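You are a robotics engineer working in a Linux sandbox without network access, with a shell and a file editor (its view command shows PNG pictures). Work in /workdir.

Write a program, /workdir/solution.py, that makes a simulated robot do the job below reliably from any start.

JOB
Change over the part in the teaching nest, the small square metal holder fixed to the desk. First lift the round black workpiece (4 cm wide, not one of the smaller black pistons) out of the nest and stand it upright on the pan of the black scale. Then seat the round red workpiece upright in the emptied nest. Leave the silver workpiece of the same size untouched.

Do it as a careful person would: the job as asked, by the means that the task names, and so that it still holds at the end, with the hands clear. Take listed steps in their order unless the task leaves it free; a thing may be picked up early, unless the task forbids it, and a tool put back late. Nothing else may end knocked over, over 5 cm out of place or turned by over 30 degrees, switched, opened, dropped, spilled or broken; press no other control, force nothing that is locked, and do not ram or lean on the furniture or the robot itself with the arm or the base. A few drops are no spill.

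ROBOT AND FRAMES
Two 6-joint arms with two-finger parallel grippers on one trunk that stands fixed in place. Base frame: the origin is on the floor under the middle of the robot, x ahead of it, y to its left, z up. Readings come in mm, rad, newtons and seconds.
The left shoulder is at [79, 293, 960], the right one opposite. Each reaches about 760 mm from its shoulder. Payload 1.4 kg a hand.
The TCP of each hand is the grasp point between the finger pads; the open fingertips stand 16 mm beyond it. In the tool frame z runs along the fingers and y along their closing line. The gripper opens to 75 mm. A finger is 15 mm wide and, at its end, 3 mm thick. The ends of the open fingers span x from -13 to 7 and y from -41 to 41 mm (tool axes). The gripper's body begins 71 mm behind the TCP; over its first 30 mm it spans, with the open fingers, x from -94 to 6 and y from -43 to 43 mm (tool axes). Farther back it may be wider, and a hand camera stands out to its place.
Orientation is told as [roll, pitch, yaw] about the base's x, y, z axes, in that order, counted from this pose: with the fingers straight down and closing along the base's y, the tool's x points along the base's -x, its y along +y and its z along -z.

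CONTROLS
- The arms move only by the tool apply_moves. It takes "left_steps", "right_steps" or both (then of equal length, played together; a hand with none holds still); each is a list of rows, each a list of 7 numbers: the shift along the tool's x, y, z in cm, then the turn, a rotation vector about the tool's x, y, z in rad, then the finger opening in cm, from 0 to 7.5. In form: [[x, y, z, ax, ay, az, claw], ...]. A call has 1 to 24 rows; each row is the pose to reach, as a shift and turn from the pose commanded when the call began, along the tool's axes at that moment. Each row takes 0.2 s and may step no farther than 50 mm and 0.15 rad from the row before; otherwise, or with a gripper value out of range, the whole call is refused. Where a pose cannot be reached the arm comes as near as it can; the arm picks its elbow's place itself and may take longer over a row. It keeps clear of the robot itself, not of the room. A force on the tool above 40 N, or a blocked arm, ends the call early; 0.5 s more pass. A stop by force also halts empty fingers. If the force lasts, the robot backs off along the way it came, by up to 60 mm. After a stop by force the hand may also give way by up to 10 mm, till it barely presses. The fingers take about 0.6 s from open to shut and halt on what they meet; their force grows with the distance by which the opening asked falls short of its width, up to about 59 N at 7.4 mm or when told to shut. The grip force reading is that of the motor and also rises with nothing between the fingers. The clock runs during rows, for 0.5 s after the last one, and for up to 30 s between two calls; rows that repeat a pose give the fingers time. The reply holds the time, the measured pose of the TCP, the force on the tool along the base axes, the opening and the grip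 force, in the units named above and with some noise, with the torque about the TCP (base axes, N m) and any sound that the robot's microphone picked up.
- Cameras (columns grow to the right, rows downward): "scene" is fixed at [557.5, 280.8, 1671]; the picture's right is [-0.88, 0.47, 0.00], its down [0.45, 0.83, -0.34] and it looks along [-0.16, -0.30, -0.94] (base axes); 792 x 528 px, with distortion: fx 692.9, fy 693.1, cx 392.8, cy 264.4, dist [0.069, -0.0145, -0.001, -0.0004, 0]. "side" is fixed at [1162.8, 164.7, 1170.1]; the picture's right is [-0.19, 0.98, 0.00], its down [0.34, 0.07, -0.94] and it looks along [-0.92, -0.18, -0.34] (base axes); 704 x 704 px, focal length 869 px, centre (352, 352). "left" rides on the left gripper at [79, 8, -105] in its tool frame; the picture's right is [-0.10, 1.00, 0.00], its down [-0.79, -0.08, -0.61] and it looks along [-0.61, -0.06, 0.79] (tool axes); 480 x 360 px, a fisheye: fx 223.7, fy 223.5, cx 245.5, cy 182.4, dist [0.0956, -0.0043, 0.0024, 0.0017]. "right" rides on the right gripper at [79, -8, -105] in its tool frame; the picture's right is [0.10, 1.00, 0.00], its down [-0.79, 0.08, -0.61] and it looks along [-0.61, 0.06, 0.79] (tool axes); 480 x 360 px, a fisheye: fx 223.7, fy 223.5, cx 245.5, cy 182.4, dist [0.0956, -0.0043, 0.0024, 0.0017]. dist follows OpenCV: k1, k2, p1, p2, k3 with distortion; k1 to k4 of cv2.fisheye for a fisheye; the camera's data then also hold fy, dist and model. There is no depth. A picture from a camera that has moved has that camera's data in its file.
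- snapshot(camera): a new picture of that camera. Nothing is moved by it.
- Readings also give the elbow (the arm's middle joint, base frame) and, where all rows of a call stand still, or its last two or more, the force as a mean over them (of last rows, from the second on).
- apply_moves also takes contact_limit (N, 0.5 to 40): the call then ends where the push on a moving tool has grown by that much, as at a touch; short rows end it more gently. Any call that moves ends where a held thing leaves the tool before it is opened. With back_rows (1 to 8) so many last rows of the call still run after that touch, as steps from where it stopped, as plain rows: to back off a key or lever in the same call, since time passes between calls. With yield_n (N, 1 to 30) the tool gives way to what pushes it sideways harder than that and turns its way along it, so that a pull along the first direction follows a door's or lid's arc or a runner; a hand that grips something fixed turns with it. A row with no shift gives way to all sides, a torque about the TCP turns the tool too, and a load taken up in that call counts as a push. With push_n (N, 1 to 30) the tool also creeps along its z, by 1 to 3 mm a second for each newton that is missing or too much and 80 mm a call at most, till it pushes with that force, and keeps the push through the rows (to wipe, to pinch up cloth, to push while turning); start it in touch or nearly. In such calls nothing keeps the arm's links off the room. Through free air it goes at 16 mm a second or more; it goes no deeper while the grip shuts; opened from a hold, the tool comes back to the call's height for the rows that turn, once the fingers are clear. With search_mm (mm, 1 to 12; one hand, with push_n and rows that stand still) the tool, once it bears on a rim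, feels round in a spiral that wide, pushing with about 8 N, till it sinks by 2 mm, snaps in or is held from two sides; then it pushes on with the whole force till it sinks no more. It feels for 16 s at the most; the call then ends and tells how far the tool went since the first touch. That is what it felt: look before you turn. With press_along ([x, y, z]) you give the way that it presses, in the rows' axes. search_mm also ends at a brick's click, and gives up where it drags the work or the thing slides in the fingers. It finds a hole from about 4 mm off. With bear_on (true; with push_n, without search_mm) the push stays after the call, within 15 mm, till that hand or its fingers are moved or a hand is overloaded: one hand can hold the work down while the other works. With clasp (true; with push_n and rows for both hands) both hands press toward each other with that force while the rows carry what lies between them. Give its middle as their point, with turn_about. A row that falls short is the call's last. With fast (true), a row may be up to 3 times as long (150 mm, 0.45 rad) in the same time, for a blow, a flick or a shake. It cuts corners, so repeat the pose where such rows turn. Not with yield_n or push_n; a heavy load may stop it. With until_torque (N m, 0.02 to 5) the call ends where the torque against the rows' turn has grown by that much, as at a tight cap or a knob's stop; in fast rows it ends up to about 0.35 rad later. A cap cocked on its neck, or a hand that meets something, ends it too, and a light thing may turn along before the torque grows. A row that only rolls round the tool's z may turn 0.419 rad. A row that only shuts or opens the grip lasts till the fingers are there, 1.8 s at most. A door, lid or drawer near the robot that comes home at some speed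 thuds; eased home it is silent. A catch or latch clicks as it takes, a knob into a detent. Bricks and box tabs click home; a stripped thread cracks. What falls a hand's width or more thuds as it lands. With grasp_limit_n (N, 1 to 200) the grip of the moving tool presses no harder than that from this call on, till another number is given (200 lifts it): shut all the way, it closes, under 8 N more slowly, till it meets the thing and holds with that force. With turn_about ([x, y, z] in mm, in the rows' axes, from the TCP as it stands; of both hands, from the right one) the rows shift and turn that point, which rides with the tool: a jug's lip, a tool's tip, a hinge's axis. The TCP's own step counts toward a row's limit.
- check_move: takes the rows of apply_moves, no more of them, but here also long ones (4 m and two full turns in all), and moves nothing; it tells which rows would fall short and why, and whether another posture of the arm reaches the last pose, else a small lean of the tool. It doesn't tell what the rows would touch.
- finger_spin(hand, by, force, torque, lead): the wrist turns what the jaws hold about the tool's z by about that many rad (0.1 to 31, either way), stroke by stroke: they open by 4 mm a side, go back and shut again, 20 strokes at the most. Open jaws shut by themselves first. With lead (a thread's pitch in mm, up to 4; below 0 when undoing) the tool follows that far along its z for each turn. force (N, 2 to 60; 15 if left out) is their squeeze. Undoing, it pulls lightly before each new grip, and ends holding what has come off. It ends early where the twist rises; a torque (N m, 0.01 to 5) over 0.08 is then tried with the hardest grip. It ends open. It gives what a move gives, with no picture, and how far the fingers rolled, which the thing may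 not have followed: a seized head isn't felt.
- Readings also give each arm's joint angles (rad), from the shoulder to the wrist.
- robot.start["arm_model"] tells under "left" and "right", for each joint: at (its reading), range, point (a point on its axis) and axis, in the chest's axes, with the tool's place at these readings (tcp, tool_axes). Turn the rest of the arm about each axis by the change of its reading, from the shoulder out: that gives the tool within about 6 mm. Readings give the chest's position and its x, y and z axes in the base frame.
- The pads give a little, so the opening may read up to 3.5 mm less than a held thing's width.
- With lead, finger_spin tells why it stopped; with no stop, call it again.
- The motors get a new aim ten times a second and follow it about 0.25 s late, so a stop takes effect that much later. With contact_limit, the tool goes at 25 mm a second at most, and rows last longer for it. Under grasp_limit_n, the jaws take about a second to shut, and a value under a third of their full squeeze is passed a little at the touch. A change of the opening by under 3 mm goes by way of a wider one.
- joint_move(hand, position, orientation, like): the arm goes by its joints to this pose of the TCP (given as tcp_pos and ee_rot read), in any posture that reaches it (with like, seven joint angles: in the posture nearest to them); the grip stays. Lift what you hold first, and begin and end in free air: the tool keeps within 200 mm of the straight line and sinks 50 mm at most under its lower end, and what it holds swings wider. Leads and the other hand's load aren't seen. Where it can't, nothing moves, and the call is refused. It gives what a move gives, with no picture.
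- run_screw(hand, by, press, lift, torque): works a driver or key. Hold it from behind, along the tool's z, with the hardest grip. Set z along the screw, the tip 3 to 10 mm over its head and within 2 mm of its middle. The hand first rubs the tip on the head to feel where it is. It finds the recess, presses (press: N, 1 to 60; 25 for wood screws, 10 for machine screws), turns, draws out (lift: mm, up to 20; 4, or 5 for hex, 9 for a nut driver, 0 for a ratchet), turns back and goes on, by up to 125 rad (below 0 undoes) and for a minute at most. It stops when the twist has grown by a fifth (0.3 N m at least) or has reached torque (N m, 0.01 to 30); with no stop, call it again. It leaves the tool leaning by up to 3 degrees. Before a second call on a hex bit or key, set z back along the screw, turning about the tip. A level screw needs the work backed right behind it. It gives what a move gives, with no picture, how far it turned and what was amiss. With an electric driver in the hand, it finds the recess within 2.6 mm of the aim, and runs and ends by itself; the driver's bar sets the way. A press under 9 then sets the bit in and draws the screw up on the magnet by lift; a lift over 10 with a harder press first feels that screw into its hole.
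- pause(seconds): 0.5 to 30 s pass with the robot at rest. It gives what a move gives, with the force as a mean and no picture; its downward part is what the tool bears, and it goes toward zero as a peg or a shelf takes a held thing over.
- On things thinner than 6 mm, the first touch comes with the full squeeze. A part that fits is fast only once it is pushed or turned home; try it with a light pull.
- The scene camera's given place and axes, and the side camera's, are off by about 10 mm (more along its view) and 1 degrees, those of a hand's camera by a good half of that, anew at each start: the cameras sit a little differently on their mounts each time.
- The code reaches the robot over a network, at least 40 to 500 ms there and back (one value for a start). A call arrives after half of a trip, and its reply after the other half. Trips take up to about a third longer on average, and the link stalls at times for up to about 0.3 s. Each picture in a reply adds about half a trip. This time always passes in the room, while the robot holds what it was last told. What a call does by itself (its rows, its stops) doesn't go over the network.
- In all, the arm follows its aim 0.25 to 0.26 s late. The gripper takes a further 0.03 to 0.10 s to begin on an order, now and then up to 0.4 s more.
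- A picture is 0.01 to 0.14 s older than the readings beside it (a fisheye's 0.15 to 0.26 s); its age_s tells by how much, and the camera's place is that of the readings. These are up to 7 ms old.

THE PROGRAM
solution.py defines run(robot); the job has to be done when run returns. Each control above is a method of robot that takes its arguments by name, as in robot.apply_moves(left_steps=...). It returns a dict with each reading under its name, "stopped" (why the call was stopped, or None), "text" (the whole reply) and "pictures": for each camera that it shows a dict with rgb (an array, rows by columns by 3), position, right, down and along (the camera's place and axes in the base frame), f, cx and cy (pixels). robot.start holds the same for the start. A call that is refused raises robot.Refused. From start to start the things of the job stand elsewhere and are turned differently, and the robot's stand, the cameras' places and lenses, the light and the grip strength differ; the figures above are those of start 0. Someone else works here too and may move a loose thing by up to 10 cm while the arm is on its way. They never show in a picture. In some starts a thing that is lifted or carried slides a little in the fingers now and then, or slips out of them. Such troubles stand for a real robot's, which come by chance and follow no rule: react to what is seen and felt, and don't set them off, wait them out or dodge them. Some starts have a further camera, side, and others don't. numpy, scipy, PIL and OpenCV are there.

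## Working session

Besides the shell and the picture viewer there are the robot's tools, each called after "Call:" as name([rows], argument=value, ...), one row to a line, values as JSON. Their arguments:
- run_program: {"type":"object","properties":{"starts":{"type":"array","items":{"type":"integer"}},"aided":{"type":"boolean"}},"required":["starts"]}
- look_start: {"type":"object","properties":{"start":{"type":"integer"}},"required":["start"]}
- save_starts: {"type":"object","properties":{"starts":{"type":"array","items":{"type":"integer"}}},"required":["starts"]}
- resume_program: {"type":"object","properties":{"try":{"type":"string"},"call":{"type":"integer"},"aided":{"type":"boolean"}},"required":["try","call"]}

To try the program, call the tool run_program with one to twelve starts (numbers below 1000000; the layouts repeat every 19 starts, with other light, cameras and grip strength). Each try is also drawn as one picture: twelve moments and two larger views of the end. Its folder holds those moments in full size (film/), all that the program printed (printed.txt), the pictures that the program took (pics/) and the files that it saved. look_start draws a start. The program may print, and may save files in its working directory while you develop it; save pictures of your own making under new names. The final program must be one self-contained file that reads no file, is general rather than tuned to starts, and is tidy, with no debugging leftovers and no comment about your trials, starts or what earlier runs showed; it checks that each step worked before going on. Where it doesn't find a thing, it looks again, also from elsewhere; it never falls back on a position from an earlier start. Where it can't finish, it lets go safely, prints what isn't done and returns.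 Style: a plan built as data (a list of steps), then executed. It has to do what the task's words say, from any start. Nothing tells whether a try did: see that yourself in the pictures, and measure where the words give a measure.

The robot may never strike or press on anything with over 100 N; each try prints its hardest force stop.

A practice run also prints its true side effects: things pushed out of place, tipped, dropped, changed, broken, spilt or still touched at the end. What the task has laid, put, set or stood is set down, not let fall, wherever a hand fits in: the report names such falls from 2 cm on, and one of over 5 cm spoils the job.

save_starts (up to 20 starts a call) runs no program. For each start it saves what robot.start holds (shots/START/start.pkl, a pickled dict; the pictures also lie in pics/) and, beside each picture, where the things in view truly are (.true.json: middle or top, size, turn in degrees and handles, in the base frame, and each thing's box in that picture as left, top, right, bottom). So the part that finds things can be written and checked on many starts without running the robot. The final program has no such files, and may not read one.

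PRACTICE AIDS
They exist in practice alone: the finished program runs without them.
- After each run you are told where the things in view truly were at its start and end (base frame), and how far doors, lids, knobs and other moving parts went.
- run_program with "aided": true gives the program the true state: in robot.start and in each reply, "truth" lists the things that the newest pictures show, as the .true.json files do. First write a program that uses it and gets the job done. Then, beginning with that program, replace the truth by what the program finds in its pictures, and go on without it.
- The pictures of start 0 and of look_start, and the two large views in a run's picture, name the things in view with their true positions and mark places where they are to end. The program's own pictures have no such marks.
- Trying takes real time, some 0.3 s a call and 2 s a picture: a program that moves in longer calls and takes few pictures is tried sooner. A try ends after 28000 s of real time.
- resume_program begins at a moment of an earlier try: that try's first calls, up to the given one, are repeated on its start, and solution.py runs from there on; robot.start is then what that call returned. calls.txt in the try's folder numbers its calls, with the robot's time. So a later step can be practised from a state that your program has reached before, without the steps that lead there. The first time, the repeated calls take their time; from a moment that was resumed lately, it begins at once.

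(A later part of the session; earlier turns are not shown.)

```bash
cd /workdir && sed -n 420,830p solution.py
```

```text
            chains.append((pixels, None, None, None))
            continue
        visible = view.shows(pixels)
        for other in {*places, *blockers}:
            at, turned = other.frame(places.get(other))
            visible &= ~other.hides((points - at) @ turned, (view.eye - at) @ turned, other is thing)
        ends = np.cumsum([len(chain[0]) for chain in outline])[:-1]
        for (_, image, inside), part, seen in zip(outline, np.split(pixels, ends), np.split(visible, ends)):
            long_enough = np.linalg.norm(np.diff(part, axis=0), axis=1).sum() > 0.25 * len(part)
            chains.append((part, image, None if inside is None else view.project(origin + axes @ inside),
                           seen & long_enough))
    return Edges(chains)


def fit_thing(view, thing, guess, spread, blockers=(), reach=0, variants=((),)):
    return fit_edges(lambda place, full: draw_things(view, {thing: place}, blockers if full else None),
                     guess, spread, reach, variants)


# ---------------------------------------------------------------- searching a whole picture

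def slope_field(view, image, z):
    """Map of the way the image brightens, as complex numbers x + iy of size up to 1."""
    plan, seen = view.from_above(image, z)
    x, y = (2 * ndimage.gaussian_filter(plan, 0.8, order=order) for order in ((1, 0), (0, 1)))
    return (x + 1j * y) / (np.hypot(x, y) + CLEAR_EDGE) * seen


def match(field, points, ways):
    """For each cell: how well the field around it points the given ways at the given points."""
    half = int(np.abs(points).max() / MAP_STEP) + 2
    kernel = np.zeros((2 * half + 1, 2 * half + 1), complex)
    np.add.at(kernel, tuple(np.int32(np.round([points.real / MAP_STEP, points.imag / MAP_STEP])) + half), ways)
    return sum(cv2.filter2D(np.float32(part(field)), -1, np.float32(part(kernel)), borderType=cv2.BORDER_CONSTANT)
               for part in (np.real, np.imag)) / len(points)


def peaks(score, count):
    cells = np.argwhere((score == ndimage.maximum_filter(score, 15)) & (score > 0.05))
    return [MAP[tuple(cell)] for cell in sorted(cells, key=lambda cell: -score[tuple(cell)])[:count]]


def patch(view, image, origin, axes, xs, ys, z):
    points = np.stack(np.meshgrid(np.linspace(*xs, 12), np.linspace(*ys, 12), [z]), -1).reshape(-1, 3)
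    return sample(image, view.project(origin + points @ axes.T))


def seek_scale(view, scale):
    """The place of the dark slab of the scale's size with a green display, or None."""
    picture, (x, y) = view.picture, scale.HALF
    field = slope_field(view, picture.grey, DESK + scale.HEIGHT)
    field = ndimage.gaussian_filter(field, 1.0)
    run = np.linspace(-0.8, 0.8, 40)
    points = np.r_[x + 1j * y * run, -x + 1j * y * run, x * run + 1j * y, x * run - 1j * y]
    ways = np.repeat([1, -1, 1j, -1j], len(run))
    yaws = np.radians(np.arange(-90, 90, 3))
    scores = np.array([match(field, points * np.exp(1j * yaw), ways * np.exp(1j * yaw)) for yaw in yaws])
    green = picture.rgb[..., 1] - picture.rgb[..., ::2].mean(axis=2)
    found = []
    for spot in peaks(scores.max(axis=0), 5):
        row, column = np.int32(np.round((spot - MAP[0, 0]) / MAP_STEP))
        by_yaw = scores[:, row, column]
        place, _ = fit_thing(view, scale, [*spot, yaws[by_yaw.argmax()]], [5, 5, 0.05])
        frame = scale.frame(place)
        if np.percentile(patch(view, picture.grey, *frame, (-100, 100), (-75, 75), scale.HEIGHT), 30) > 80:
            continue
        near, far = (np.median(patch(view, green, *frame, xs, (-25, 25), scale.HEIGHT))
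                     for xs in ((-95, -78), (78, 95)))
        place[2] += np.pi * (far > near)
        found.append((by_yaw.max(), abs(near - far), place))
    found = [entry for entry in found if entry[0] > 0.35 and entry[1] > 3]
    return max(found, key=lambda entry: entry[0])[2] if found else None


def looks_like(view, piece, place):
    """Whether the picture has a blot of the piece's colour and size at that place."""
    middle = view.project(place[:3])
    rim = draw_things(view, {piece: place}).pixels - middle
    inner, outer = middle + np.vstack([0.3 * rim, 0.7 * rim]), middle + 1.35 * rim
    if view.shows(middle + rim).mean() < 0.7:
        return False
    unred, bright = (sample(image, inner[view.shows(inner)]) for image in (view.picture.unredness, view.picture.bright))
    if piece.colour == "red":
        return np.percentile(unred, 72) < -22 and np.percentile(sample(view.picture.unredness, outer), 50) > -22
    return np.percentile(bright, 80) < 125 and np.median(unred) > -15


def seek_piece(view, piece, floor, area=True):
    """Places where the piece may rest on a floor at this height, each with its score; best first."""
    ring = np.exp(1j * np.linspace(0, 2 * np.pi, 64, endpoint=False))
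    picture, z = view.picture, floor + 0.75 * piece.height
    if piece.colour == "black" and piece.on_scale:
        roundness = match(slope_field(view, picture.shades, z) ** 2, RADIUS * ring, ring ** 2)
    else:
        image = picture.unredness if piece.colour == "red" else picture.bright
        roundness = match(slope_field(view, image, z), (RADIUS + 1) * ring, ring)
    upright, found = (floor + piece.height / 2, 0, 0), []
    lying = [(floor + RADIUS, *(np.pi / 2 * heading(yaw)[:2])) for yaw in np.radians(np.arange(0, 180, 30))]
    rests = [(upright, [0, 0])] + [(rest, piece.tilt_doubt()) for rest in (upright, *lying) if piece.fell]
    for spot in peaks(ndimage.gaussian_filter(roundness, 1.0) * area, 8):
        for rest, doubt in rests:
            guess = np.array([*spot, *rest])
            reach = int(np.clip(0.4 * np.ptp(draw_things(view, {piece: guess}).pixels[:, 0]), 4, 30))
            place, score = fit_thing(view, piece, guess, [15, 15, 0, *doubt], reach=reach)
            if looks_like(view, piece, place):
                found.append((place, score - 0.04 * np.hypot(*place[3:])))  # upright is the likeliest
    return sorted(found, key=lambda entry: -entry[1])


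def seek_nest(view, nest, black):
    """The places of the nest and of the black piece in it, or None."""
    found = []
    for black.place, round_score in seek_piece(view, black, nest.base)[:3]:
        turns = [((2, yaw),) for yaw in np.radians(np.arange(-40, 41, 10))]
        place, score = fit_thing(view, nest, [*black.place[:2], 0], [6, 6, 0.5], [black], 6, turns)
        found.append((round_score, score, place, black.place))
    black.place = None
    found = [entry for entry in found if entry[0] > 0.45 and entry[1] > 0.3]
    return max(found, key=lambda entry: entry[0] + entry[1])[2:] if found else None


def desk_maps(view, piece):
    """The cells of the map that lie on the desk, and those where something other than the piece stands on it."""
    plan, seen = view.from_above(view.picture.grey, DESK + 15)
    away = np.linalg.norm(MAP - piece.place[:2], axis=-1)
    bright = seen & (plan > 0.7 * np.percentile(plan[seen & (away < 150)], 80))
    even = np.abs(slope_field(view, view.picture.grey, DESK + 15)) < 0.5
    bare = ndimage.binary_opening(bright & even, iterations=4)
    parts, _ = ndimage.label(bare)
    widest = np.uint8(parts == np.bincount(parts[bare], minlength=1).argmax())
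    desk = seen & (cover(0 * widest, cv2.findNonZero(widest)) > 0)
    return desk, ndimage.binary_opening(desk & ~bare & (away > RADIUS + 8), iterations=4)


# ---------------------------------------------------------------- one arm with its camera

class Arm:
    """Moves one hand by the true pose of its fingertips, as far as its camera has shown it."""

    # Edges of a finger as its camera sees them: two ends (x, y beyond the pad, z) and a count of points.
    FINGER_EDGES = [((7, 2.85, 15), (7, 7.05, -8), 14), ((7, -0.1, 15.5), (-5, 0.15, 16), 5),
                    ((-5, 0.15, 16), (-25, 0.75, -5), 12), ((7, 0.3, 16), (7, 2.3, 16), 4)]
    # Corners of the two convex blocks that a finger is made of.
    FINGER_BLOCKS = [[(7, 0, 16), (7, 3, 16), (-5, 0, 16), (-25, 0.7, -5), (7, 7, -8), (7, 0, -8)],
                     [(7, 7, -8), (7, 0, -8), (-25, 0.7, -5), (7, 28, -45), (-60, 1, -40), (7, 28, -65), (-60, 1, -65)]]
    LEVER = 250.0  # mm that count as much as a rad
    GAIN = 0.65    # share of a miss that one step corrects

    def __init__(self, robot, side):
        self.robot, self.side, self.sign = robot, side, 1 if side == "left" else -1
        self.reading = robot.start
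        self.model = {key: np.array(value, float) for key, value in robot.start["arm_model"][side].items()}
        self.chest = np.array(robot.start["chest position"])
        self.shoulder = self.chest + self.model["point"][0]
        self.command = self.read_pose()
        self.opening = 75.0
        self.error = np.zeros(6)  # true pose less read pose: shift in the base frame, turn in the tool frame
        self.mount = None         # the camera's true place and axes in the tool frame
        self.load = None          # the held piece
        self.hold = None          # its place in the tool frame, with its axis pointing down
        self.width = 2 * RADIUS   # its width between the fingers
        self.parked = False

    # -- poses

    def read_pose(self):
        return np.array(self.reading[self.side + "_tcp_pos"]), tool_axes(self.reading[self.side + "_ee_rot"])

    def gap(self):
        return self.reading[self.side + "_finger_gap"]

    def pose(self, error=None):
        """The true place of the fingertips and the tool's true axes."""
        error = self.error if error is None else error
        tcp, axes = self.read_pose()
        axes = axes @ turn(error[3:])
        return tcp + error[:3] + axes @ TIP, axes

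    def as_read(self, tip, axes):
        return tip - axes @ TIP - self.error[:3], axes @ turn(-self.error[3:])

    def holds(self):
        return abs(self.gap() - self.width + 1) < 4

    def setting(self, point, axes):
        """The pose with these axes at which the load's underside is over that point and its rim is as low."""
        middle, turned = self.load.frame(self.hold)
        down = axes @ turned[:, 2]
        underside = point + RADIUS * np.linalg.norm(down[:2]) * UP
        return underside - self.load.height / 2 * down - axes @ (middle - TIP), axes

    def bearing(self, point):
        return np.arctan2(point[1] - self.shoulder[1], point[0] - self.shoulder[0])

    def distance(self, point):
        return np.linalg.norm(point[:2] - self.shoulder[:2])

    # -- reach

    def chain(self, angles):
        """The TCP, the tool's axes and the Jacobian at these joint angles."""
        rotation, shift, points, axes = np.eye(3), self.chest, [], []
        turns = turn(self.model["axis"] * (angles - self.model["at"])[:, None])
        for point, axis, step in zip(self.model["point"], self.model["axis"], turns):
            points.append(shift + rotation @ point)
            axes.append(rotation @ axis)
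            shift, rotation = shift + rotation @ (point - step @ point), rotation @ step
        tcp = shift + rotation @ self.model["tcp"]
        jacobian = np.c_[np.cross(axes, tcp - points), self.LEVER * np.array(axes)].T
        return tcp, rotation @ self.model["tool_axes"].T, jacobian

    def reaches(self, tip, axes, bend):
        """Whether the arm takes this pose clear of its joints' ends, the elbow bent by this much at least."""
        tcp, axes = self.as_read(tip, axes)
        low, high = self.model["range"].T
        low, high = np.minimum(low + 0.08, high), np.maximum(high - 0.08, low)
        low[3] = bend
        angles = np.array([-self.sign * self.bearing(tip), 0.9, 0.0, 1.4, 0.0, 1.57, 0.0])
        for _ in range(25):
            at, turned, jacobian = self.chain(angles)
            miss = np.r_[tcp - at, self.LEVER * turn_vector(axes @ turned.T)]
            if np.linalg.norm(miss) < 0.3:
                return True
            step = np.linalg.solve(jacobian.T @ jacobian + 25 * np.eye(7), jacobian.T @ miss)
            angles = np.clip(angles + step * min(1.0, 0.5 / np.abs(step).max()), low, high)
        return False

    def lean_to_reach(self, tip, yaw, wish, bend=0.55):
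        """The lean nearest to the wished one at which the fingertips get there."""
        for lean in sorted([wish, *np.radians(np.arange(0, 72))], key=lambda lean: abs(lean - wish)):
            if self.reaches(tip, leaning(yaw, lean), bend):
                return lean
        raise Trouble(f"the {self.side} hand can't reach {np.round(tip)}")

    # -- moving

    def send(self, poses):
        """Play rows that end at these read poses."""
        tcp, axes = self.command
        rows = [np.r_[axes.T @ (at - tcp) / 10, turn_vector(axes.T @ turned), self.opening / 10].tolist()
                for at, turned in poses]
        self.parked = False
        self.reading = self.robot.apply_moves(**{self.side + "_steps": rows})
        self.command, stopped = poses[-1], self.reading["stopped"]
        if stopped or "out of reach" in self.reading["text"]:
            self.command = self.read_pose()
        if stopped and "left the tool" in stopped and self.load is None:  # late word of a slip
            self.send(poses)
        elif stopped:
            raise Trouble(f"the {self.side} hand was stopped: {stopped}")

    def sweep(self, tcp, axes, speed):
        """Take the command along a straight line, easing in and out. speed is in mm a row."""
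        begin, turned = self.command
        twist = turn_vector(turned.T @ axes)
        count = int(max(np.linalg.norm(tcp - begin) / speed, np.linalg.norm(twist) / 0.07)) + 2
        poses = [(begin + share * (tcp - begin), turned @ turn(share * twist))
                 for share in np.sin(np.pi / 2 * np.arange(1, count + 1) / count) ** 2]
        for first in range(0, count, 24):
            self.send(poses[first:first + 24])

    def glide(self, tip, axes=None, speed=20.0):
        """Go through free air; friction leaves the fingertips up to a centimetre off."""
        self.sweep(*self.as_read(tip, self.pose()[1] if axes is None else axes), speed)

    def nudge(self, shift, axes):
        """Add a small shift to the command by small turns of the joints; the tool's axes may float a little."""
        jacobian = self.chain(np.array(self.reading[self.side + "_joint angles"]))[2]
        jacobian = jacobian[:, np.ptp(self.model["range"], axis=1) > 0]
        weights = np.repeat([1.0, 0.25], 3)
        rows = jacobian * weights[:, None]
        wanted = weights * np.r_[shift, self.GAIN * self.LEVER * turn_vector(axes @ self.pose()[1].T)]
        step = jacobian @ np.linalg.solve(rows.T @ rows + 35 ** 2 * np.eye(rows.shape[1]), rows.T @ wanted)
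        self.sweep(self.command[0] + step[:3], turn(step[3:] / self.LEVER) @ self.command[1], 5.0)

    def steer(self, tip, axes, within=1.2, stride=14.0):
        """Bring the fingertips to a near place in small steps, leading the command against friction.

        Where something holds the hand up before it is there, the pressing is taken back and it returns False.
        """
        for _ in range(12):
            miss = tip - self.pose()[0]
            if np.all(np.abs(miss) < within):
                break
            if np.any(np.abs(self.command[0] - self.read_pose()[0] - 10 * UP) > [14, 14, 34]):
                self.sweep(self.read_pose()[0] - 4 * UP, self.as_read(tip, axes)[1], 10.0)
                return False
            step = self.GAIN * miss
            step[2] = max(step[2] + np.clip(0.4 * miss[2], -0.6, 1.5), -stride)
            self.nudge(step, axes)
        return True

    def touch_down(self, tip, axes):
        """Sink toward that place, and a little past it, till the hand is borne."""
        slack = 0.0
        for _ in range(25):
            miss = tip - self.pose()[0]
            if miss[2] > 8 or slack > (4 if miss[2] > -2 else 18):
                return
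            self.nudge([*np.clip(self.GAIN * miss[:2], -1.5, 1.5), -2.5], axes)
            sunk = tip[2] - miss[2] - self.pose()[0][2]
            slack = 0.0 if sunk > 1.5 else slack + 2.5 - max(sunk, 0)

    def rise_to(self, height):
        """Lift the fingertips to about this height, drawing back a little so that the elbow stays bent."""
        for _ in range(3):
            tip, axes = self.pose()
            if tip[2] > height - 8:
                return
            yaw, lean = yaw_and_lean(axes)
            above = tip + (height + 12 - tip[2]) * (UP - 0.2 * heading(yaw))
            above[2] = max(above[2], tip[2] + self.command[0][2] - self.read_pose()[0][2] + 12)
            self.glide(above, leaning(yaw, self.lean_to_reach(above, yaw, lean)), 10.0)
        raise Trouble(f"the {self.side} hand doesn't come up")

    def set_opening(self, opening):
        self.opening = opening
        self.send([self.command] * 2)
        if self.gap() < opening - 2:  # fingers that spread against something would wedge the hand
            self.opening = max(self.gap() - 3.5, 0.0)
            self.send([self.command] * 2)

    def settle(self):
        for _ in range(6):
            before = self.read_pose()[0]
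            self.reading = self.robot.pause(seconds=0.5)
            if np.linalg.norm(self.read_pose()[0] - before) < 0.6:
                return

    def park(self):
        """Draw the hand back beside the trunk, out of the fixed camera's way."""
        if self.parked:
            return
        self.rise_to(TRAVEL)
        home = np.array([250.0, self.sign * 330.0, DESK + 240]), leaning(0, 0)
        self.sweep(*home, 28.0)
        try:  # joint_move takes a pose in the base frame, so the command is known exactly afterwards
            self.reading = self.robot.joint_move(hand=self.side, position=home[0].tolist(), orientation=[0, 0, 0])
            self.command = home
        except self.robot.Refused:
            self.command = self.read_pose()
        self.parked = True

    # -- seeing

    def snapshot(self):
        self.settle()
        return Picture(self.robot.snapshot(camera=self.side)["pictures"][self.side])

    def finger_points(self, points, gap):
        return [(np.array(points) + [0, gap / 2, 0]) * [1, side, 1] for side in (-1, 1)]

    def fit_mount(self, shots):
        """The camera's mount from (picture, gap) pairs that show the fingers, and the fit's score."""
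        tcp, axes = self.read_pose()
        place, looks = (shots[-1][0].position - tcp) @ axes, axes.T @ shots[-1][0].axes

        def draw(values, full):
            chains = []
            for picture, gap in shots:
                view = View(picture, values[:3], turn(values[3:]) @ looks)
                for a, b, count in self.FINGER_EDGES:
                    for begin, end, inside in self.finger_points([a, b, (2, 2, 2)], gap):
                        pixels = view.project(line(begin, end, count))
                        chains.append((pixels, picture.bright, view.project(inside), True))
            return Edges(chains)

        depths = [tuple(enumerate(depth * looks[:, 2])) for depth in (-14, -7, 0, 7, 14)]
        values, _ = fit_edges(draw, [*place, 0, 0, 0], [8, 8, 8, 0, 0, 0], 32, depths)
        values, score = fit_edges(draw, values, [6, 6, 6, 0.008, 0.008, 0.008])
        return (values[:3], turn(values[3:]) @ looks), score

    def learn_mount(self):
        """Look at the fingers against the bright desk, wide and narrow."""
        for x, y in ((400, 300), (440, 380), (400, 200), (440, 100)):
            if self.mount is not None:
                return
            self.opening = 75.0
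            self.glide(np.array([x, self.sign * y, DESK + 130.0]), leaning(0, 0))
            shots = [(self.snapshot(), self.gap())]
            self.set_opening(40.0)
            mount, score = self.fit_mount(shots + [(self.snapshot(), self.gap())])
            self.mount = mount if score > 0.7 else None
        if self.mount is None:
            raise Trouble(f"the {self.side} camera doesn't show the fingers")

    def free_pixels(self, picture, with_load=True):
        view, covered = View(picture, *self.mount), np.zeros(picture.grey.shape, np.uint8)
        for block in self.FINGER_BLOCKS:
            for corners in self.finger_points(block, self.gap()):
                cover(covered, view.project(corners))
        if self.load and with_load:
            cover(covered, draw_things(view, {self.load: self.hold}).pixels)
        rows, columns = np.indices(covered.shape)
        covered[(rows > view.project([7, 0, -52])[1])
                | (np.hypot(columns - picture.centre[0], rows - picture.centre[1]) > 1.13 * picture.focal[0])] = 1
        return np.float32(cv2.dilate(covered, np.ones((7, 7), np.uint8)) == 0)

    def view(self, picture, error=None, free=None):
        tip, axes = self.pose(error)
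        return View(picture, tip + axes @ (self.mount[0] - TIP), axes @ self.mount[1],
                    self.free_pixels(picture) if free is None else free)

    def measure(self, picture, spreads, doubt, turn_doubt, reach, blockers=()):
        """Fit the hand's true pose and the things' places to a picture; keep them if every thing fits.

        spreads tells for each thing how far its place may be off, doubt and turn_doubt the same for the hand.
        """
        free, things = self.free_pixels(picture), list(spreads)
        ends = np.cumsum([6] + [len(thing.place) for thing in things])[:-1]
```

```bash
cd /workdir && sed -n 830,1230p solution.py
```

```text
        def draw(values, full):
            error, *places = np.split(values, ends)
            return draw_things(self.view(picture, error, free), dict(zip(things, places)), blockers if full else None)

        spread = np.concatenate([np.repeat([doubt, turn_doubt], 3), *spreads.values()])
        sight = things[0].frame()[0] - self.view(picture, free=free).eye
        sight *= doubt / np.linalg.norm(sight)
        moved = (0, 1, 2)
        if all(thing.loose for thing in things):
            spread[:2], spread[6:8], moved, sight = 0, doubt, (6, 7, 2), sight * [-1, -1, 1]
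        variants = [(*zip(moved, near * sight), *enumerate(roll * turn_doubt * self.mount[1][:, 2], 3))
                    for near in np.linspace(-1.2, 1.2, 7 if doubt > 10 else 3) for roll in (-1, 0, 1)]
        values, _ = fit_edges(draw, np.concatenate([self.error] + [thing.place for thing in things]),
                              spread, reach, variants)
        error, *places = np.split(values, ends)
        view, before = self.view(picture, error, free), [thing.place for thing in things]
        for thing, place in zip(things, places):
            thing.place = place
        scores = [draw_things(view, {thing: thing.place}, [*things, *blockers]).agreement() for thing in things]
        if (all(score >= thing.least_match for score, thing in zip(scores, things)) and abs(error[2]) < 30
                and np.linalg.norm(places[0][:2] - before[0][:2]) < 1.5 * doubt + 10
                and all(looks_like(view, thing, thing.place) for thing in things if isinstance(thing, Piece))):
            self.error = error
            return True
        for thing, place in zip(things, before):
            thing.place = place
        return False

    def see_load(self, picture):
        """Follow the held piece where it has slid in the fingers."""
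        view = View(picture, *self.mount, self.free_pixels(picture, False))
        spread, turns = [4, 1, 4, 0.05, 0.15], [((4, angle),) for angle in (0, -0.25, 0.25)]
        kept, kept_score = fit_thing(view, self.load, self.hold, 0.5 * np.array(spread))
        slid, slid_score = fit_thing(view, self.load, self.hold, spread, reach=14, variants=turns)
        if slid_score > max(kept_score + 0.15, 0.55):
            self.hold = slid
        elif kept_score > 0.55:
            self.hold = kept


# ---------------------------------------------------------------- the job

# How far a look trusts what is known: doubt of places (mm), doubt of the hand's axes (rad), search (pixels).
FIRST_SIGHT, FULL_SIGHT = (18, 0.05, 45), (18, 0.03, 18)
NEARER, NEAR, CLOSE_UP = (8, 0.03, 18), (5, 0.02, 10), (3, 0.012, 7)
# Stops on the way to a piece: mm short of the grip, mm above it, and the look taken there.
TOWARD_PIECE = [(80, 90, FIRST_SIGHT), (30, 48, NEARER), (4, 22, NEAR)]
# Where the hands look from when the fixed camera doesn't show a thing.
VANTAGES = [("left", 420, 60), ("right", 420, -120), ("left", 330, 200), ("left", 520, 200), ("right", 500, -300)]

FROM_AFAR = 7.0                         # doubt of a place found in a picture of the whole desk
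GRIP_HEIGHT = 14.5                      # of the fingertips above a piece's underside: over the nest's walls
GRIP_OPENING = 54.0                     # keeps the fingers off the nest's back wall
SLACK = 4.5                             # more than its width frees a piece, yet fits between the nest's walls
SQUEEZE = 16.0                          # less than its width grips it with full force
CARRY = Nest.base + GRIP_HEIGHT + 30.0  # fingertips at this height take a piece over the nest
EASY_LEAN = np.radians(40.0)            # leaves the camera well above the things on the desk
MOST_LEAN = np.radians(46.0)            # leaves it above the surface that the piece stands on
BACK_LEAN = np.radians(-25.0)           # leaves the gripper's body above the things on the desk


class Job:
    """What is known of the things, and the steps that the plan is made of."""

    def __init__(self, robot):
        self.robot = robot
        self.arms = {side: Arm(robot, side) for side in ("left", "right")}
        self.arm = self.arms["left"]
        self.nest, self.scale = Nest(), Scale()
        self.black, self.red = Piece("black", 22.5), Piece("red", 25.0)
        self.clutter = np.zeros(MAP.shape[:2])  # map of what stands around the piece that was found last
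        self.room = np.zeros(MAP.shape[:2])     # map of the distance to the nearest thing or edge of the desk
        self.failed_grips = []                  # places and yaws at which the fingers did not get to a piece
        self.taken_from = None                  # the hand's error, place and axes when it took its load
        self.top = None                         # the way that load's top faces, in the tool frame

    def use(self, arm):
        if arm is not self.arm:
            self.arm.park()
        self.arm = arm
        arm.learn_mount()

    def clear_hands(self):
        for arm in self.arms.values():
            arm.park()

    # -- finding

    def views(self):
        """Views of the desk to search: from the fixed camera, then from the hands."""
        self.clear_hands()
        for _ in range(2):
            yield View(Picture(self.robot.snapshot(camera="scene")["pictures"]["scene"]))
        for side, x, y in VANTAGES:
            self.use(self.arms[side])
            self.arm.opening = 75.0
            self.arm.glide(np.array([x, y, DESK + 170.0]), leaning(0, np.radians(10)))
            picture = self.arm.snapshot()
            if self.nest.place is not None:  # the fixed nest ties this view to the earlier ones
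                self.arm.measure(picture, {self.nest: [0, 0, 0]}, *FIRST_SIGHT)
            yield self.arm.view(picture)

    def survey(self):
        nest = scale = None
        for view in self.views():
            nest = nest or seek_nest(view, self.nest, self.black)
            scale = seek_scale(view, self.scale) if scale is None else scale
            if nest and scale is not None:
                self.nest.place, self.black.place, self.scale.place = np.r_[nest[1][:2], nest[0][2]], nest[1], scale
                return
        raise Trouble("no picture shows the " + ("scale" if nest else "nest with the black workpiece"))

    def locate(self, piece):
        """Search the nest, the scale and the desk for the piece."""
        for view in self.views():
            moved = seek_scale(view, self.scale)
            self.scale.place = self.scale.place if moved is None else moved
            floors = [(self.nest.base, self.nest.bears, 0.49), (self.scale.seat()[2], self.scale.bears, 0.49),
                      (DESK, lambda spots: ~self.nest.bears(spots) & ~self.scale.bears(spots), 0.62)]
            found = []
            for floor, bears, least in floors:
                piece.on_scale = floor == self.scale.seat()[2]
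                for place, score in seek_piece(view, piece, floor, bears(MAP)):
                    score -= 0.2 * (piece is self.black and self.scale.misleads(place[:3]))
                    score -= 0.04 * len(self.failed_yaws(place[:3]))
                    if score > least and bears(place[:2]):
                        found.append((score - least, place, piece.on_scale))
            if found:
                _, piece.place, piece.on_scale = max(found, key=lambda entry: entry[0])
                desk, taken = desk_maps(view, piece)
                self.room = MAP_STEP * ndimage.distance_transform_edt(desk & ~taken)
                self.clutter = np.float32(taken) * (not piece.on_scale)
                self.clutter[ndimage.binary_dilation(self.nest.bears(MAP), iterations=3)] = 2
                self.clutter *= not self.nest.bears(piece.place[:2])
                return
        raise Trouble(f"no picture shows the {piece.name}")

    def find(self, piece, goal):
        """Search for the piece unless its place is known, and note whether it still has to be moved."""
        if piece.place is None:
            self.locate(piece)
        piece.delivered = piece.delivered and goal.seats(piece, FROM_AFAR)

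    def look(self, spreads, trust):
        """Take the hand's true pose and the places of these things from a picture by the hand."""
        arm, (doubt, turn_doubt, reach) = self.arm, trust
        blockers = [thing for thing in (self.nest, self.black, self.red) if thing.place is not None]
        if all(isinstance(thing, Piece) for thing in spreads):
            turn_doubt = 0.015  # one small piece tells little about the hand's axes
        for wider in (1, 2):
            picture = arm.snapshot()
            if arm.load:
                self.check_grip()
                arm.see_load(picture)
            if arm.measure(picture, spreads, wider * doubt, turn_doubt, min(wider * reach, 60), blockers):
                return
        raise Trouble(f"the {next(iter(spreads)).name} isn't where it was")

    # -- picking up

    def check_grip(self):
        if not self.arm.holds():
            raise Trouble(f"the fingers don't hold the {self.arm.load.name}")

    def failed_yaws(self, spot):
        return [yaw for at, yaw in self.failed_grips if np.all(np.abs(spot - at) < [20, 20, 3])]

    def crowding(self, spot, yaw):
        """How much stands under the fingers, in the line of sight and under the camera for a grip from this side."""
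        along, across = np.moveaxis((MAP - spot[:2]) @ turn(yaw * UP)[:2, :2], 2, 0)
        areas = [(np.abs(along + 7) < 17) & (np.abs(np.abs(across) - 36) < 7),
                 (np.abs(along + 58) < 24) & (np.abs(across) < 18), np.hypot(along + 135, across) < 28]
        return [self.clutter[area].sum() / max(area.sum(), 1) for area in areas]

    def approach(self, piece, goal):
        """The yaw with the most room for the grip, and a lean that suits what comes next."""
        arm, spot, seat = self.arm, piece.place[:3], goal.seat() + (GRIP_HEIGHT + 15) * UP
        straight = arm.bearing(spot)
        yaws = straight + np.radians(np.arange(-80, 81, 10))
        if piece.lies():  # along its axis or across it
            ways = np.arctan2(*piece.axis()[1::-1]) + np.array([0, np.pi / 2])
            yaws = straight + (ways - straight) % np.pi - np.pi / 2
        elif self.nest.bears(spot[:2]):
            yaws = np.clip(yaws, self.nest.place[2] - 0.47, self.nest.place[2] + 0.47)

        def cost(yaw):
            fingers, sight, camera = self.crowding(spot, yaw)
            awkward = not arm.reaches(spot, leaning(yaw, MOST_LEAN), 0.55)
            by_ends = piece.lies() and abs(piece.axis() @ heading(yaw)) < 0.7
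            failed = sum(abs(yaw - side) < 0.3 for side in self.failed_yaws(spot))
            return (max(fingers, 0.15) + 0.3 * max(sight, 0.15) + 0.05 * camera + 0.22 * by_ends + 0.3 * failed
                    + abs(yaw - straight) * (0.06 + awkward))

        yaw = min(yaws, key=cost)
        lean = MOST_LEAN if piece.fell else min(arm.lean_to_reach(seat, arm.bearing(seat), EASY_LEAN), MOST_LEAN)
        return yaw, EASY_LEAN if self.crowding(spot, yaw)[2] else lean

    def pick(self, piece, goal):
        """Go to the piece look by look with the hand that suits both it and its goal, and lift it."""
        if piece.delivered:
            return
        self.use(min(self.arms.values(), key=lambda arm: max(arm.distance(piece.place), arm.distance(goal.seat()))))
        arm, (yaw, lean) = self.arm, self.approach(piece, goal)
        grip, spreads = piece.foot() + GRIP_HEIGHT * UP, {piece: [0, 0, 0, *piece.tilt_doubt()]}
        if self.nest.bears(grip[:2]):
            grip[2] += 1.0 if piece.lies() else -2.0
            spreads[self.nest] = [0, 0, 0]
            spreads[piece if piece.fell else self.nest][:3] = 4, 4, 3 * piece.fell
        self.failed_grips.append((piece.place[:3], yaw))
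        arm.rise_to(TRAVEL)
        arm.opening = GRIP_OPENING
        for short, above, trust in TOWARD_PIECE:
            stop = grip - short * heading(yaw) + above * UP
            arm.glide(stop, leaning(yaw, arm.lean_to_reach(stop, yaw, arm.lean_to_reach(grip, yaw, lean))))
            self.look(spreads, trust)
            grip[:2] = piece.place[:2]
        axes = leaning(yaw, arm.lean_to_reach(grip + 15 * UP, yaw, lean))
        for allowed in (2.0, 3.0, 4.0):
            arm.steer(grip, axes, [1.3, 1.3, 1.5])
            self.look(spreads, CLOSE_UP)
            grip[:2] = piece.place[:2]
            if np.abs(arm.pose()[0] - grip).max() < allowed:
                self.failed_grips.pop()
                return self.lift(piece)
        raise Trouble(f"the fingers don't get down beside the {piece.name}")

    def lift(self, piece):
        """Shut the fingers on the piece, raise it, and see how it sits in them."""
        arm = self.arm
        by_ends = piece.lies() and abs(piece.axis() @ arm.pose()[1][:, 1]) > 0.7
        arm.width = piece.height if by_ends else 2 * RADIUS
        arm.set_opening(arm.width + SLACK)
        arm.set_opening(arm.width - SQUEEZE)
        tip, axes = arm.pose()
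        down = piece.axis() @ axes * ([0, 1, 0] if by_ends else [1, 0, 1])
        piece.put((TIP + (piece.place[:3] - tip) @ axes) * [1, 0, 1], -down if down[2] < 0 else down)
        arm.load, arm.hold, piece.place, piece.on_scale = piece, piece.place, None, False
        self.taken_from = arm.error, tip, axes
        self.check_grip()
        arm.rise_to(CARRY)
        picture = arm.snapshot()
        self.check_grip()
        arm.see_load(picture)
        top_first = piece.fell and piece.points_to_top(View(picture, *arm.mount), arm.hold)
        self.top = piece.frame(arm.hold)[1][:, 2] * (1 if top_first else -1)

    def turn_over(self, piece):
        """Turn a toppled piece a step toward upright and leave it on a bare spot for a new grip.

        Held by its ends, it is swung till its top faces the arm; else it gets a quarter turn, near side up.
        """
        if piece.delivered or (self.taken_from[2] @ self.top)[2] > 0.6:
            return
        arm = self.arm
        handy = np.abs(np.linalg.norm(MAP - arm.shoulder[:2], axis=-1) - 355) < 50
        spot = np.r_[MAP[handy][self.room[handy].argmax()], DESK]
        swings = [np.sign(self.top[1]) * 70] if abs(self.top[1]) > 0.7 else arm.sign * np.arange(0, 80, 10)
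        ways = [leaning(arm.bearing(spot) + np.radians(swing), BACK_LEAN) for swing in swings]
        axes = next((axes for axes in ways if arm.reaches(*arm.setting(spot + 45 * UP, axes), 0.45)), None)
        if axes is None or self.room[handy].max() < 2 * RADIUS:
            raise Trouble(f"the desk has no room to turn the {piece.name} over")
        arm.glide(np.r_[spot[:2], CARRY + 10], speed=12.0)
        arm.glide(*arm.setting(spot + 45 * UP, axes), 12.0)
        arm.steer(*arm.setting(spot + 10 * UP, axes), 4.0, 8.0)
        arm.touch_down(*arm.setting(spot - 6 * UP, axes))
        self.release()
        raise Trouble(f"the {piece.name} had toppled and needs a new grip")

    # -- setting down

    def landing(self, goal, short=0.0, above=0.0):
        """The hand's pose with its load over the goal's seat, as upright as the reach allows.

        short is toward the goal's front, where the nest is open.
        """
        arm, seat = self.arm, goal.seat()
        down, yaw = arm.load.frame(arm.hold)[1][:, 2], arm.bearing(seat)
        upright = np.clip(np.arctan2(down[0], down[2]), np.radians(25), MOST_LEAN)
        axes = leaning(yaw, arm.lean_to_reach(seat + (GRIP_HEIGHT + 15) * UP, yaw, upright))
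        return arm.setting(seat - short * goal.frame()[1][:, 0] + above * UP, axes)

    def put(self, piece, goal):
        """Lower the held piece look by look, and let go only once it is borne in the right place."""
        if piece.delivered:
            return
        arm, spreads = self.arm, {goal: [0, 0, 0.05 * goal.loose]}
        tip, axes = self.landing(goal, 0, self.nest.base + 42 - goal.seat()[2])
        arm.glide(tip - 62 * heading(arm.bearing(tip)), axes, 12.0)
        self.look(spreads, FIRST_SIGHT)
        arm.glide(*self.landing(goal, 4, 33), 12.0)
        self.look(spreads, FULL_SIGHT)
        for allowed in goal.LEEWAY * np.array([1.0, 1.3, 1.6, 2.0]):
            arm.steer(*self.landing(goal, 3.5, 19), [2.0, 1.5, 3.0])
            self.look(spreads, CLOSE_UP)
            if arm.steer(*self.landing(goal, 3, 5), [3.0, 2.5, 4.0], 5.0):
                self.look(spreads, CLOSE_UP)
                arm.steer(*self.landing(goal, 1.2, 3), [1.3, 1.3, 5.0], 3.0)
                arm.touch_down(*self.landing(goal, 0.8))
                self.look(spreads, CLOSE_UP)
                miss = arm.pose()[0] - self.landing(goal)[0]
                if np.abs(miss[:2]).max() < allowed and -allowed < miss[2] < min(allowed, 5.0):
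                    piece.put(goal.seat() + [*miss[:2], piece.height / 2], UP)
                    piece.on_scale = goal is self.scale
                    return self.release()
        raise Trouble(f"the {piece.name} doesn't go down on the {goal.name}")

    def release(self):
        arm, tip = self.arm, self.arm.pose()[0]
        arm.load = None
        arm.set_opening(arm.width + SLACK)
        if not self.nest.between_walls(tip):
            arm.set_opening(GRIP_OPENING)
        arm.rise_to(tip[2] + 26)

    def check(self, piece, goal):
        """See that the piece just set down stands in its place: by the hand, or else from above."""
        if piece.delivered:
            return
        try:
            self.look({piece: [5, 5, 2, 0, 0], goal: [0, 0, 0]}, NEAR)
        except Trouble:
            self.locate(piece)
        piece.delivered = goal.seats(piece)
        piece.fell = not piece.delivered
        if not piece.delivered:
            raise Trouble(f"the {piece.name} doesn't stand right on the {goal.name}")

    def confirm(self, piece, goal):
        """See with the hands drawn back that the piece is still in its place."""
        self.locate(piece)
        if not goal.seats(piece, FROM_AFAR):
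            raise Trouble(f"the {piece.name} has left its place on the {goal.name}")

    def recover(self):
        """Empty the hand and get it clear: a piece that is still held goes back to where it was taken."""
        arm = self.arm
        arm.settle()
        if arm.load and arm.holds():
            arm.error, tip, axes = self.taken_from
            arm.rise_to(CARRY)
            arm.glide(np.r_[tip[:2], CARRY + 10], axes, 12.0)
            arm.steer(tip + 6 * UP, axes, [1.5, 1.5, 4.0])
            arm.touch_down(tip, axes)
        elif arm.load:
            arm.load.fell, arm.load = True, None
        if arm.holds() and arm.opening < arm.width:
            self.release()
        arm.rise_to(CARRY)


def make_plan(job):
    """The steps: title, action, its arguments, how often it may fail, and the step to go on with then."""
    out, into = (job.black, job.scale), (job.red, job.nest)
    return [("find the nest and the scale", job.survey, (), 1, 0),
            ("find the black workpiece", job.find, out, 1, 1),
            ("lift the black workpiece out of the nest", job.pick, out, 10, 1),
            ("turn the black workpiece over if it has toppled", job.turn_over, (job.black,), 12, 1),
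            ("stand the black workpiece on the scale", job.put, out, 8, 1),
            ("check the black workpiece on the scale", job.check, out, 3, 1),
            ("find the red workpiece", job.find, into, 1, 6),
            ("pick up the red workpiece", job.pick, into, 10, 6),
            ("turn the red workpiece over if it has toppled", job.turn_over, (job.red,), 12, 6),
            ("seat the red workpiece in the nest", job.put, into, 8, 6),
            ("check the red workpiece in the nest", job.check, into, 3, 6),
            ("see that the black workpiece is still on the scale", job.confirm, out, 2, 1),
            ("see that the red workpiece is still in the nest", job.confirm, into, 2, 6)]


def attempt(title, action, arguments=()):
    try:
        action(*arguments)
        return True
    except Exception as trouble:  # whatever went wrong, the hand still has to be emptied safely
        print(f"Trouble in '{title}': {trouble}")
        return False


def run(robot):
    job = Job(robot)
    plan, index = make_plan(job), 0
    failures = [0] * len(plan)
    while index < len(plan):
        title, action, arguments, patience, go_on = plan[index]
        if attempt(title, action, arguments):
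            index += 1
            continue
        failures[index] += 1
        if not any(attempt("get clear", job.recover) for _ in range(3)) or failures[index] > patience:
            break
        for piece in arguments[:1]:
            piece.place = None
        index = go_on
    attempt("draw the hands back", job.clear_hands)
    print("Not done: " + "; ".join(step[0] for step in plan[index:]) if plan[index:] else "Done.")
```

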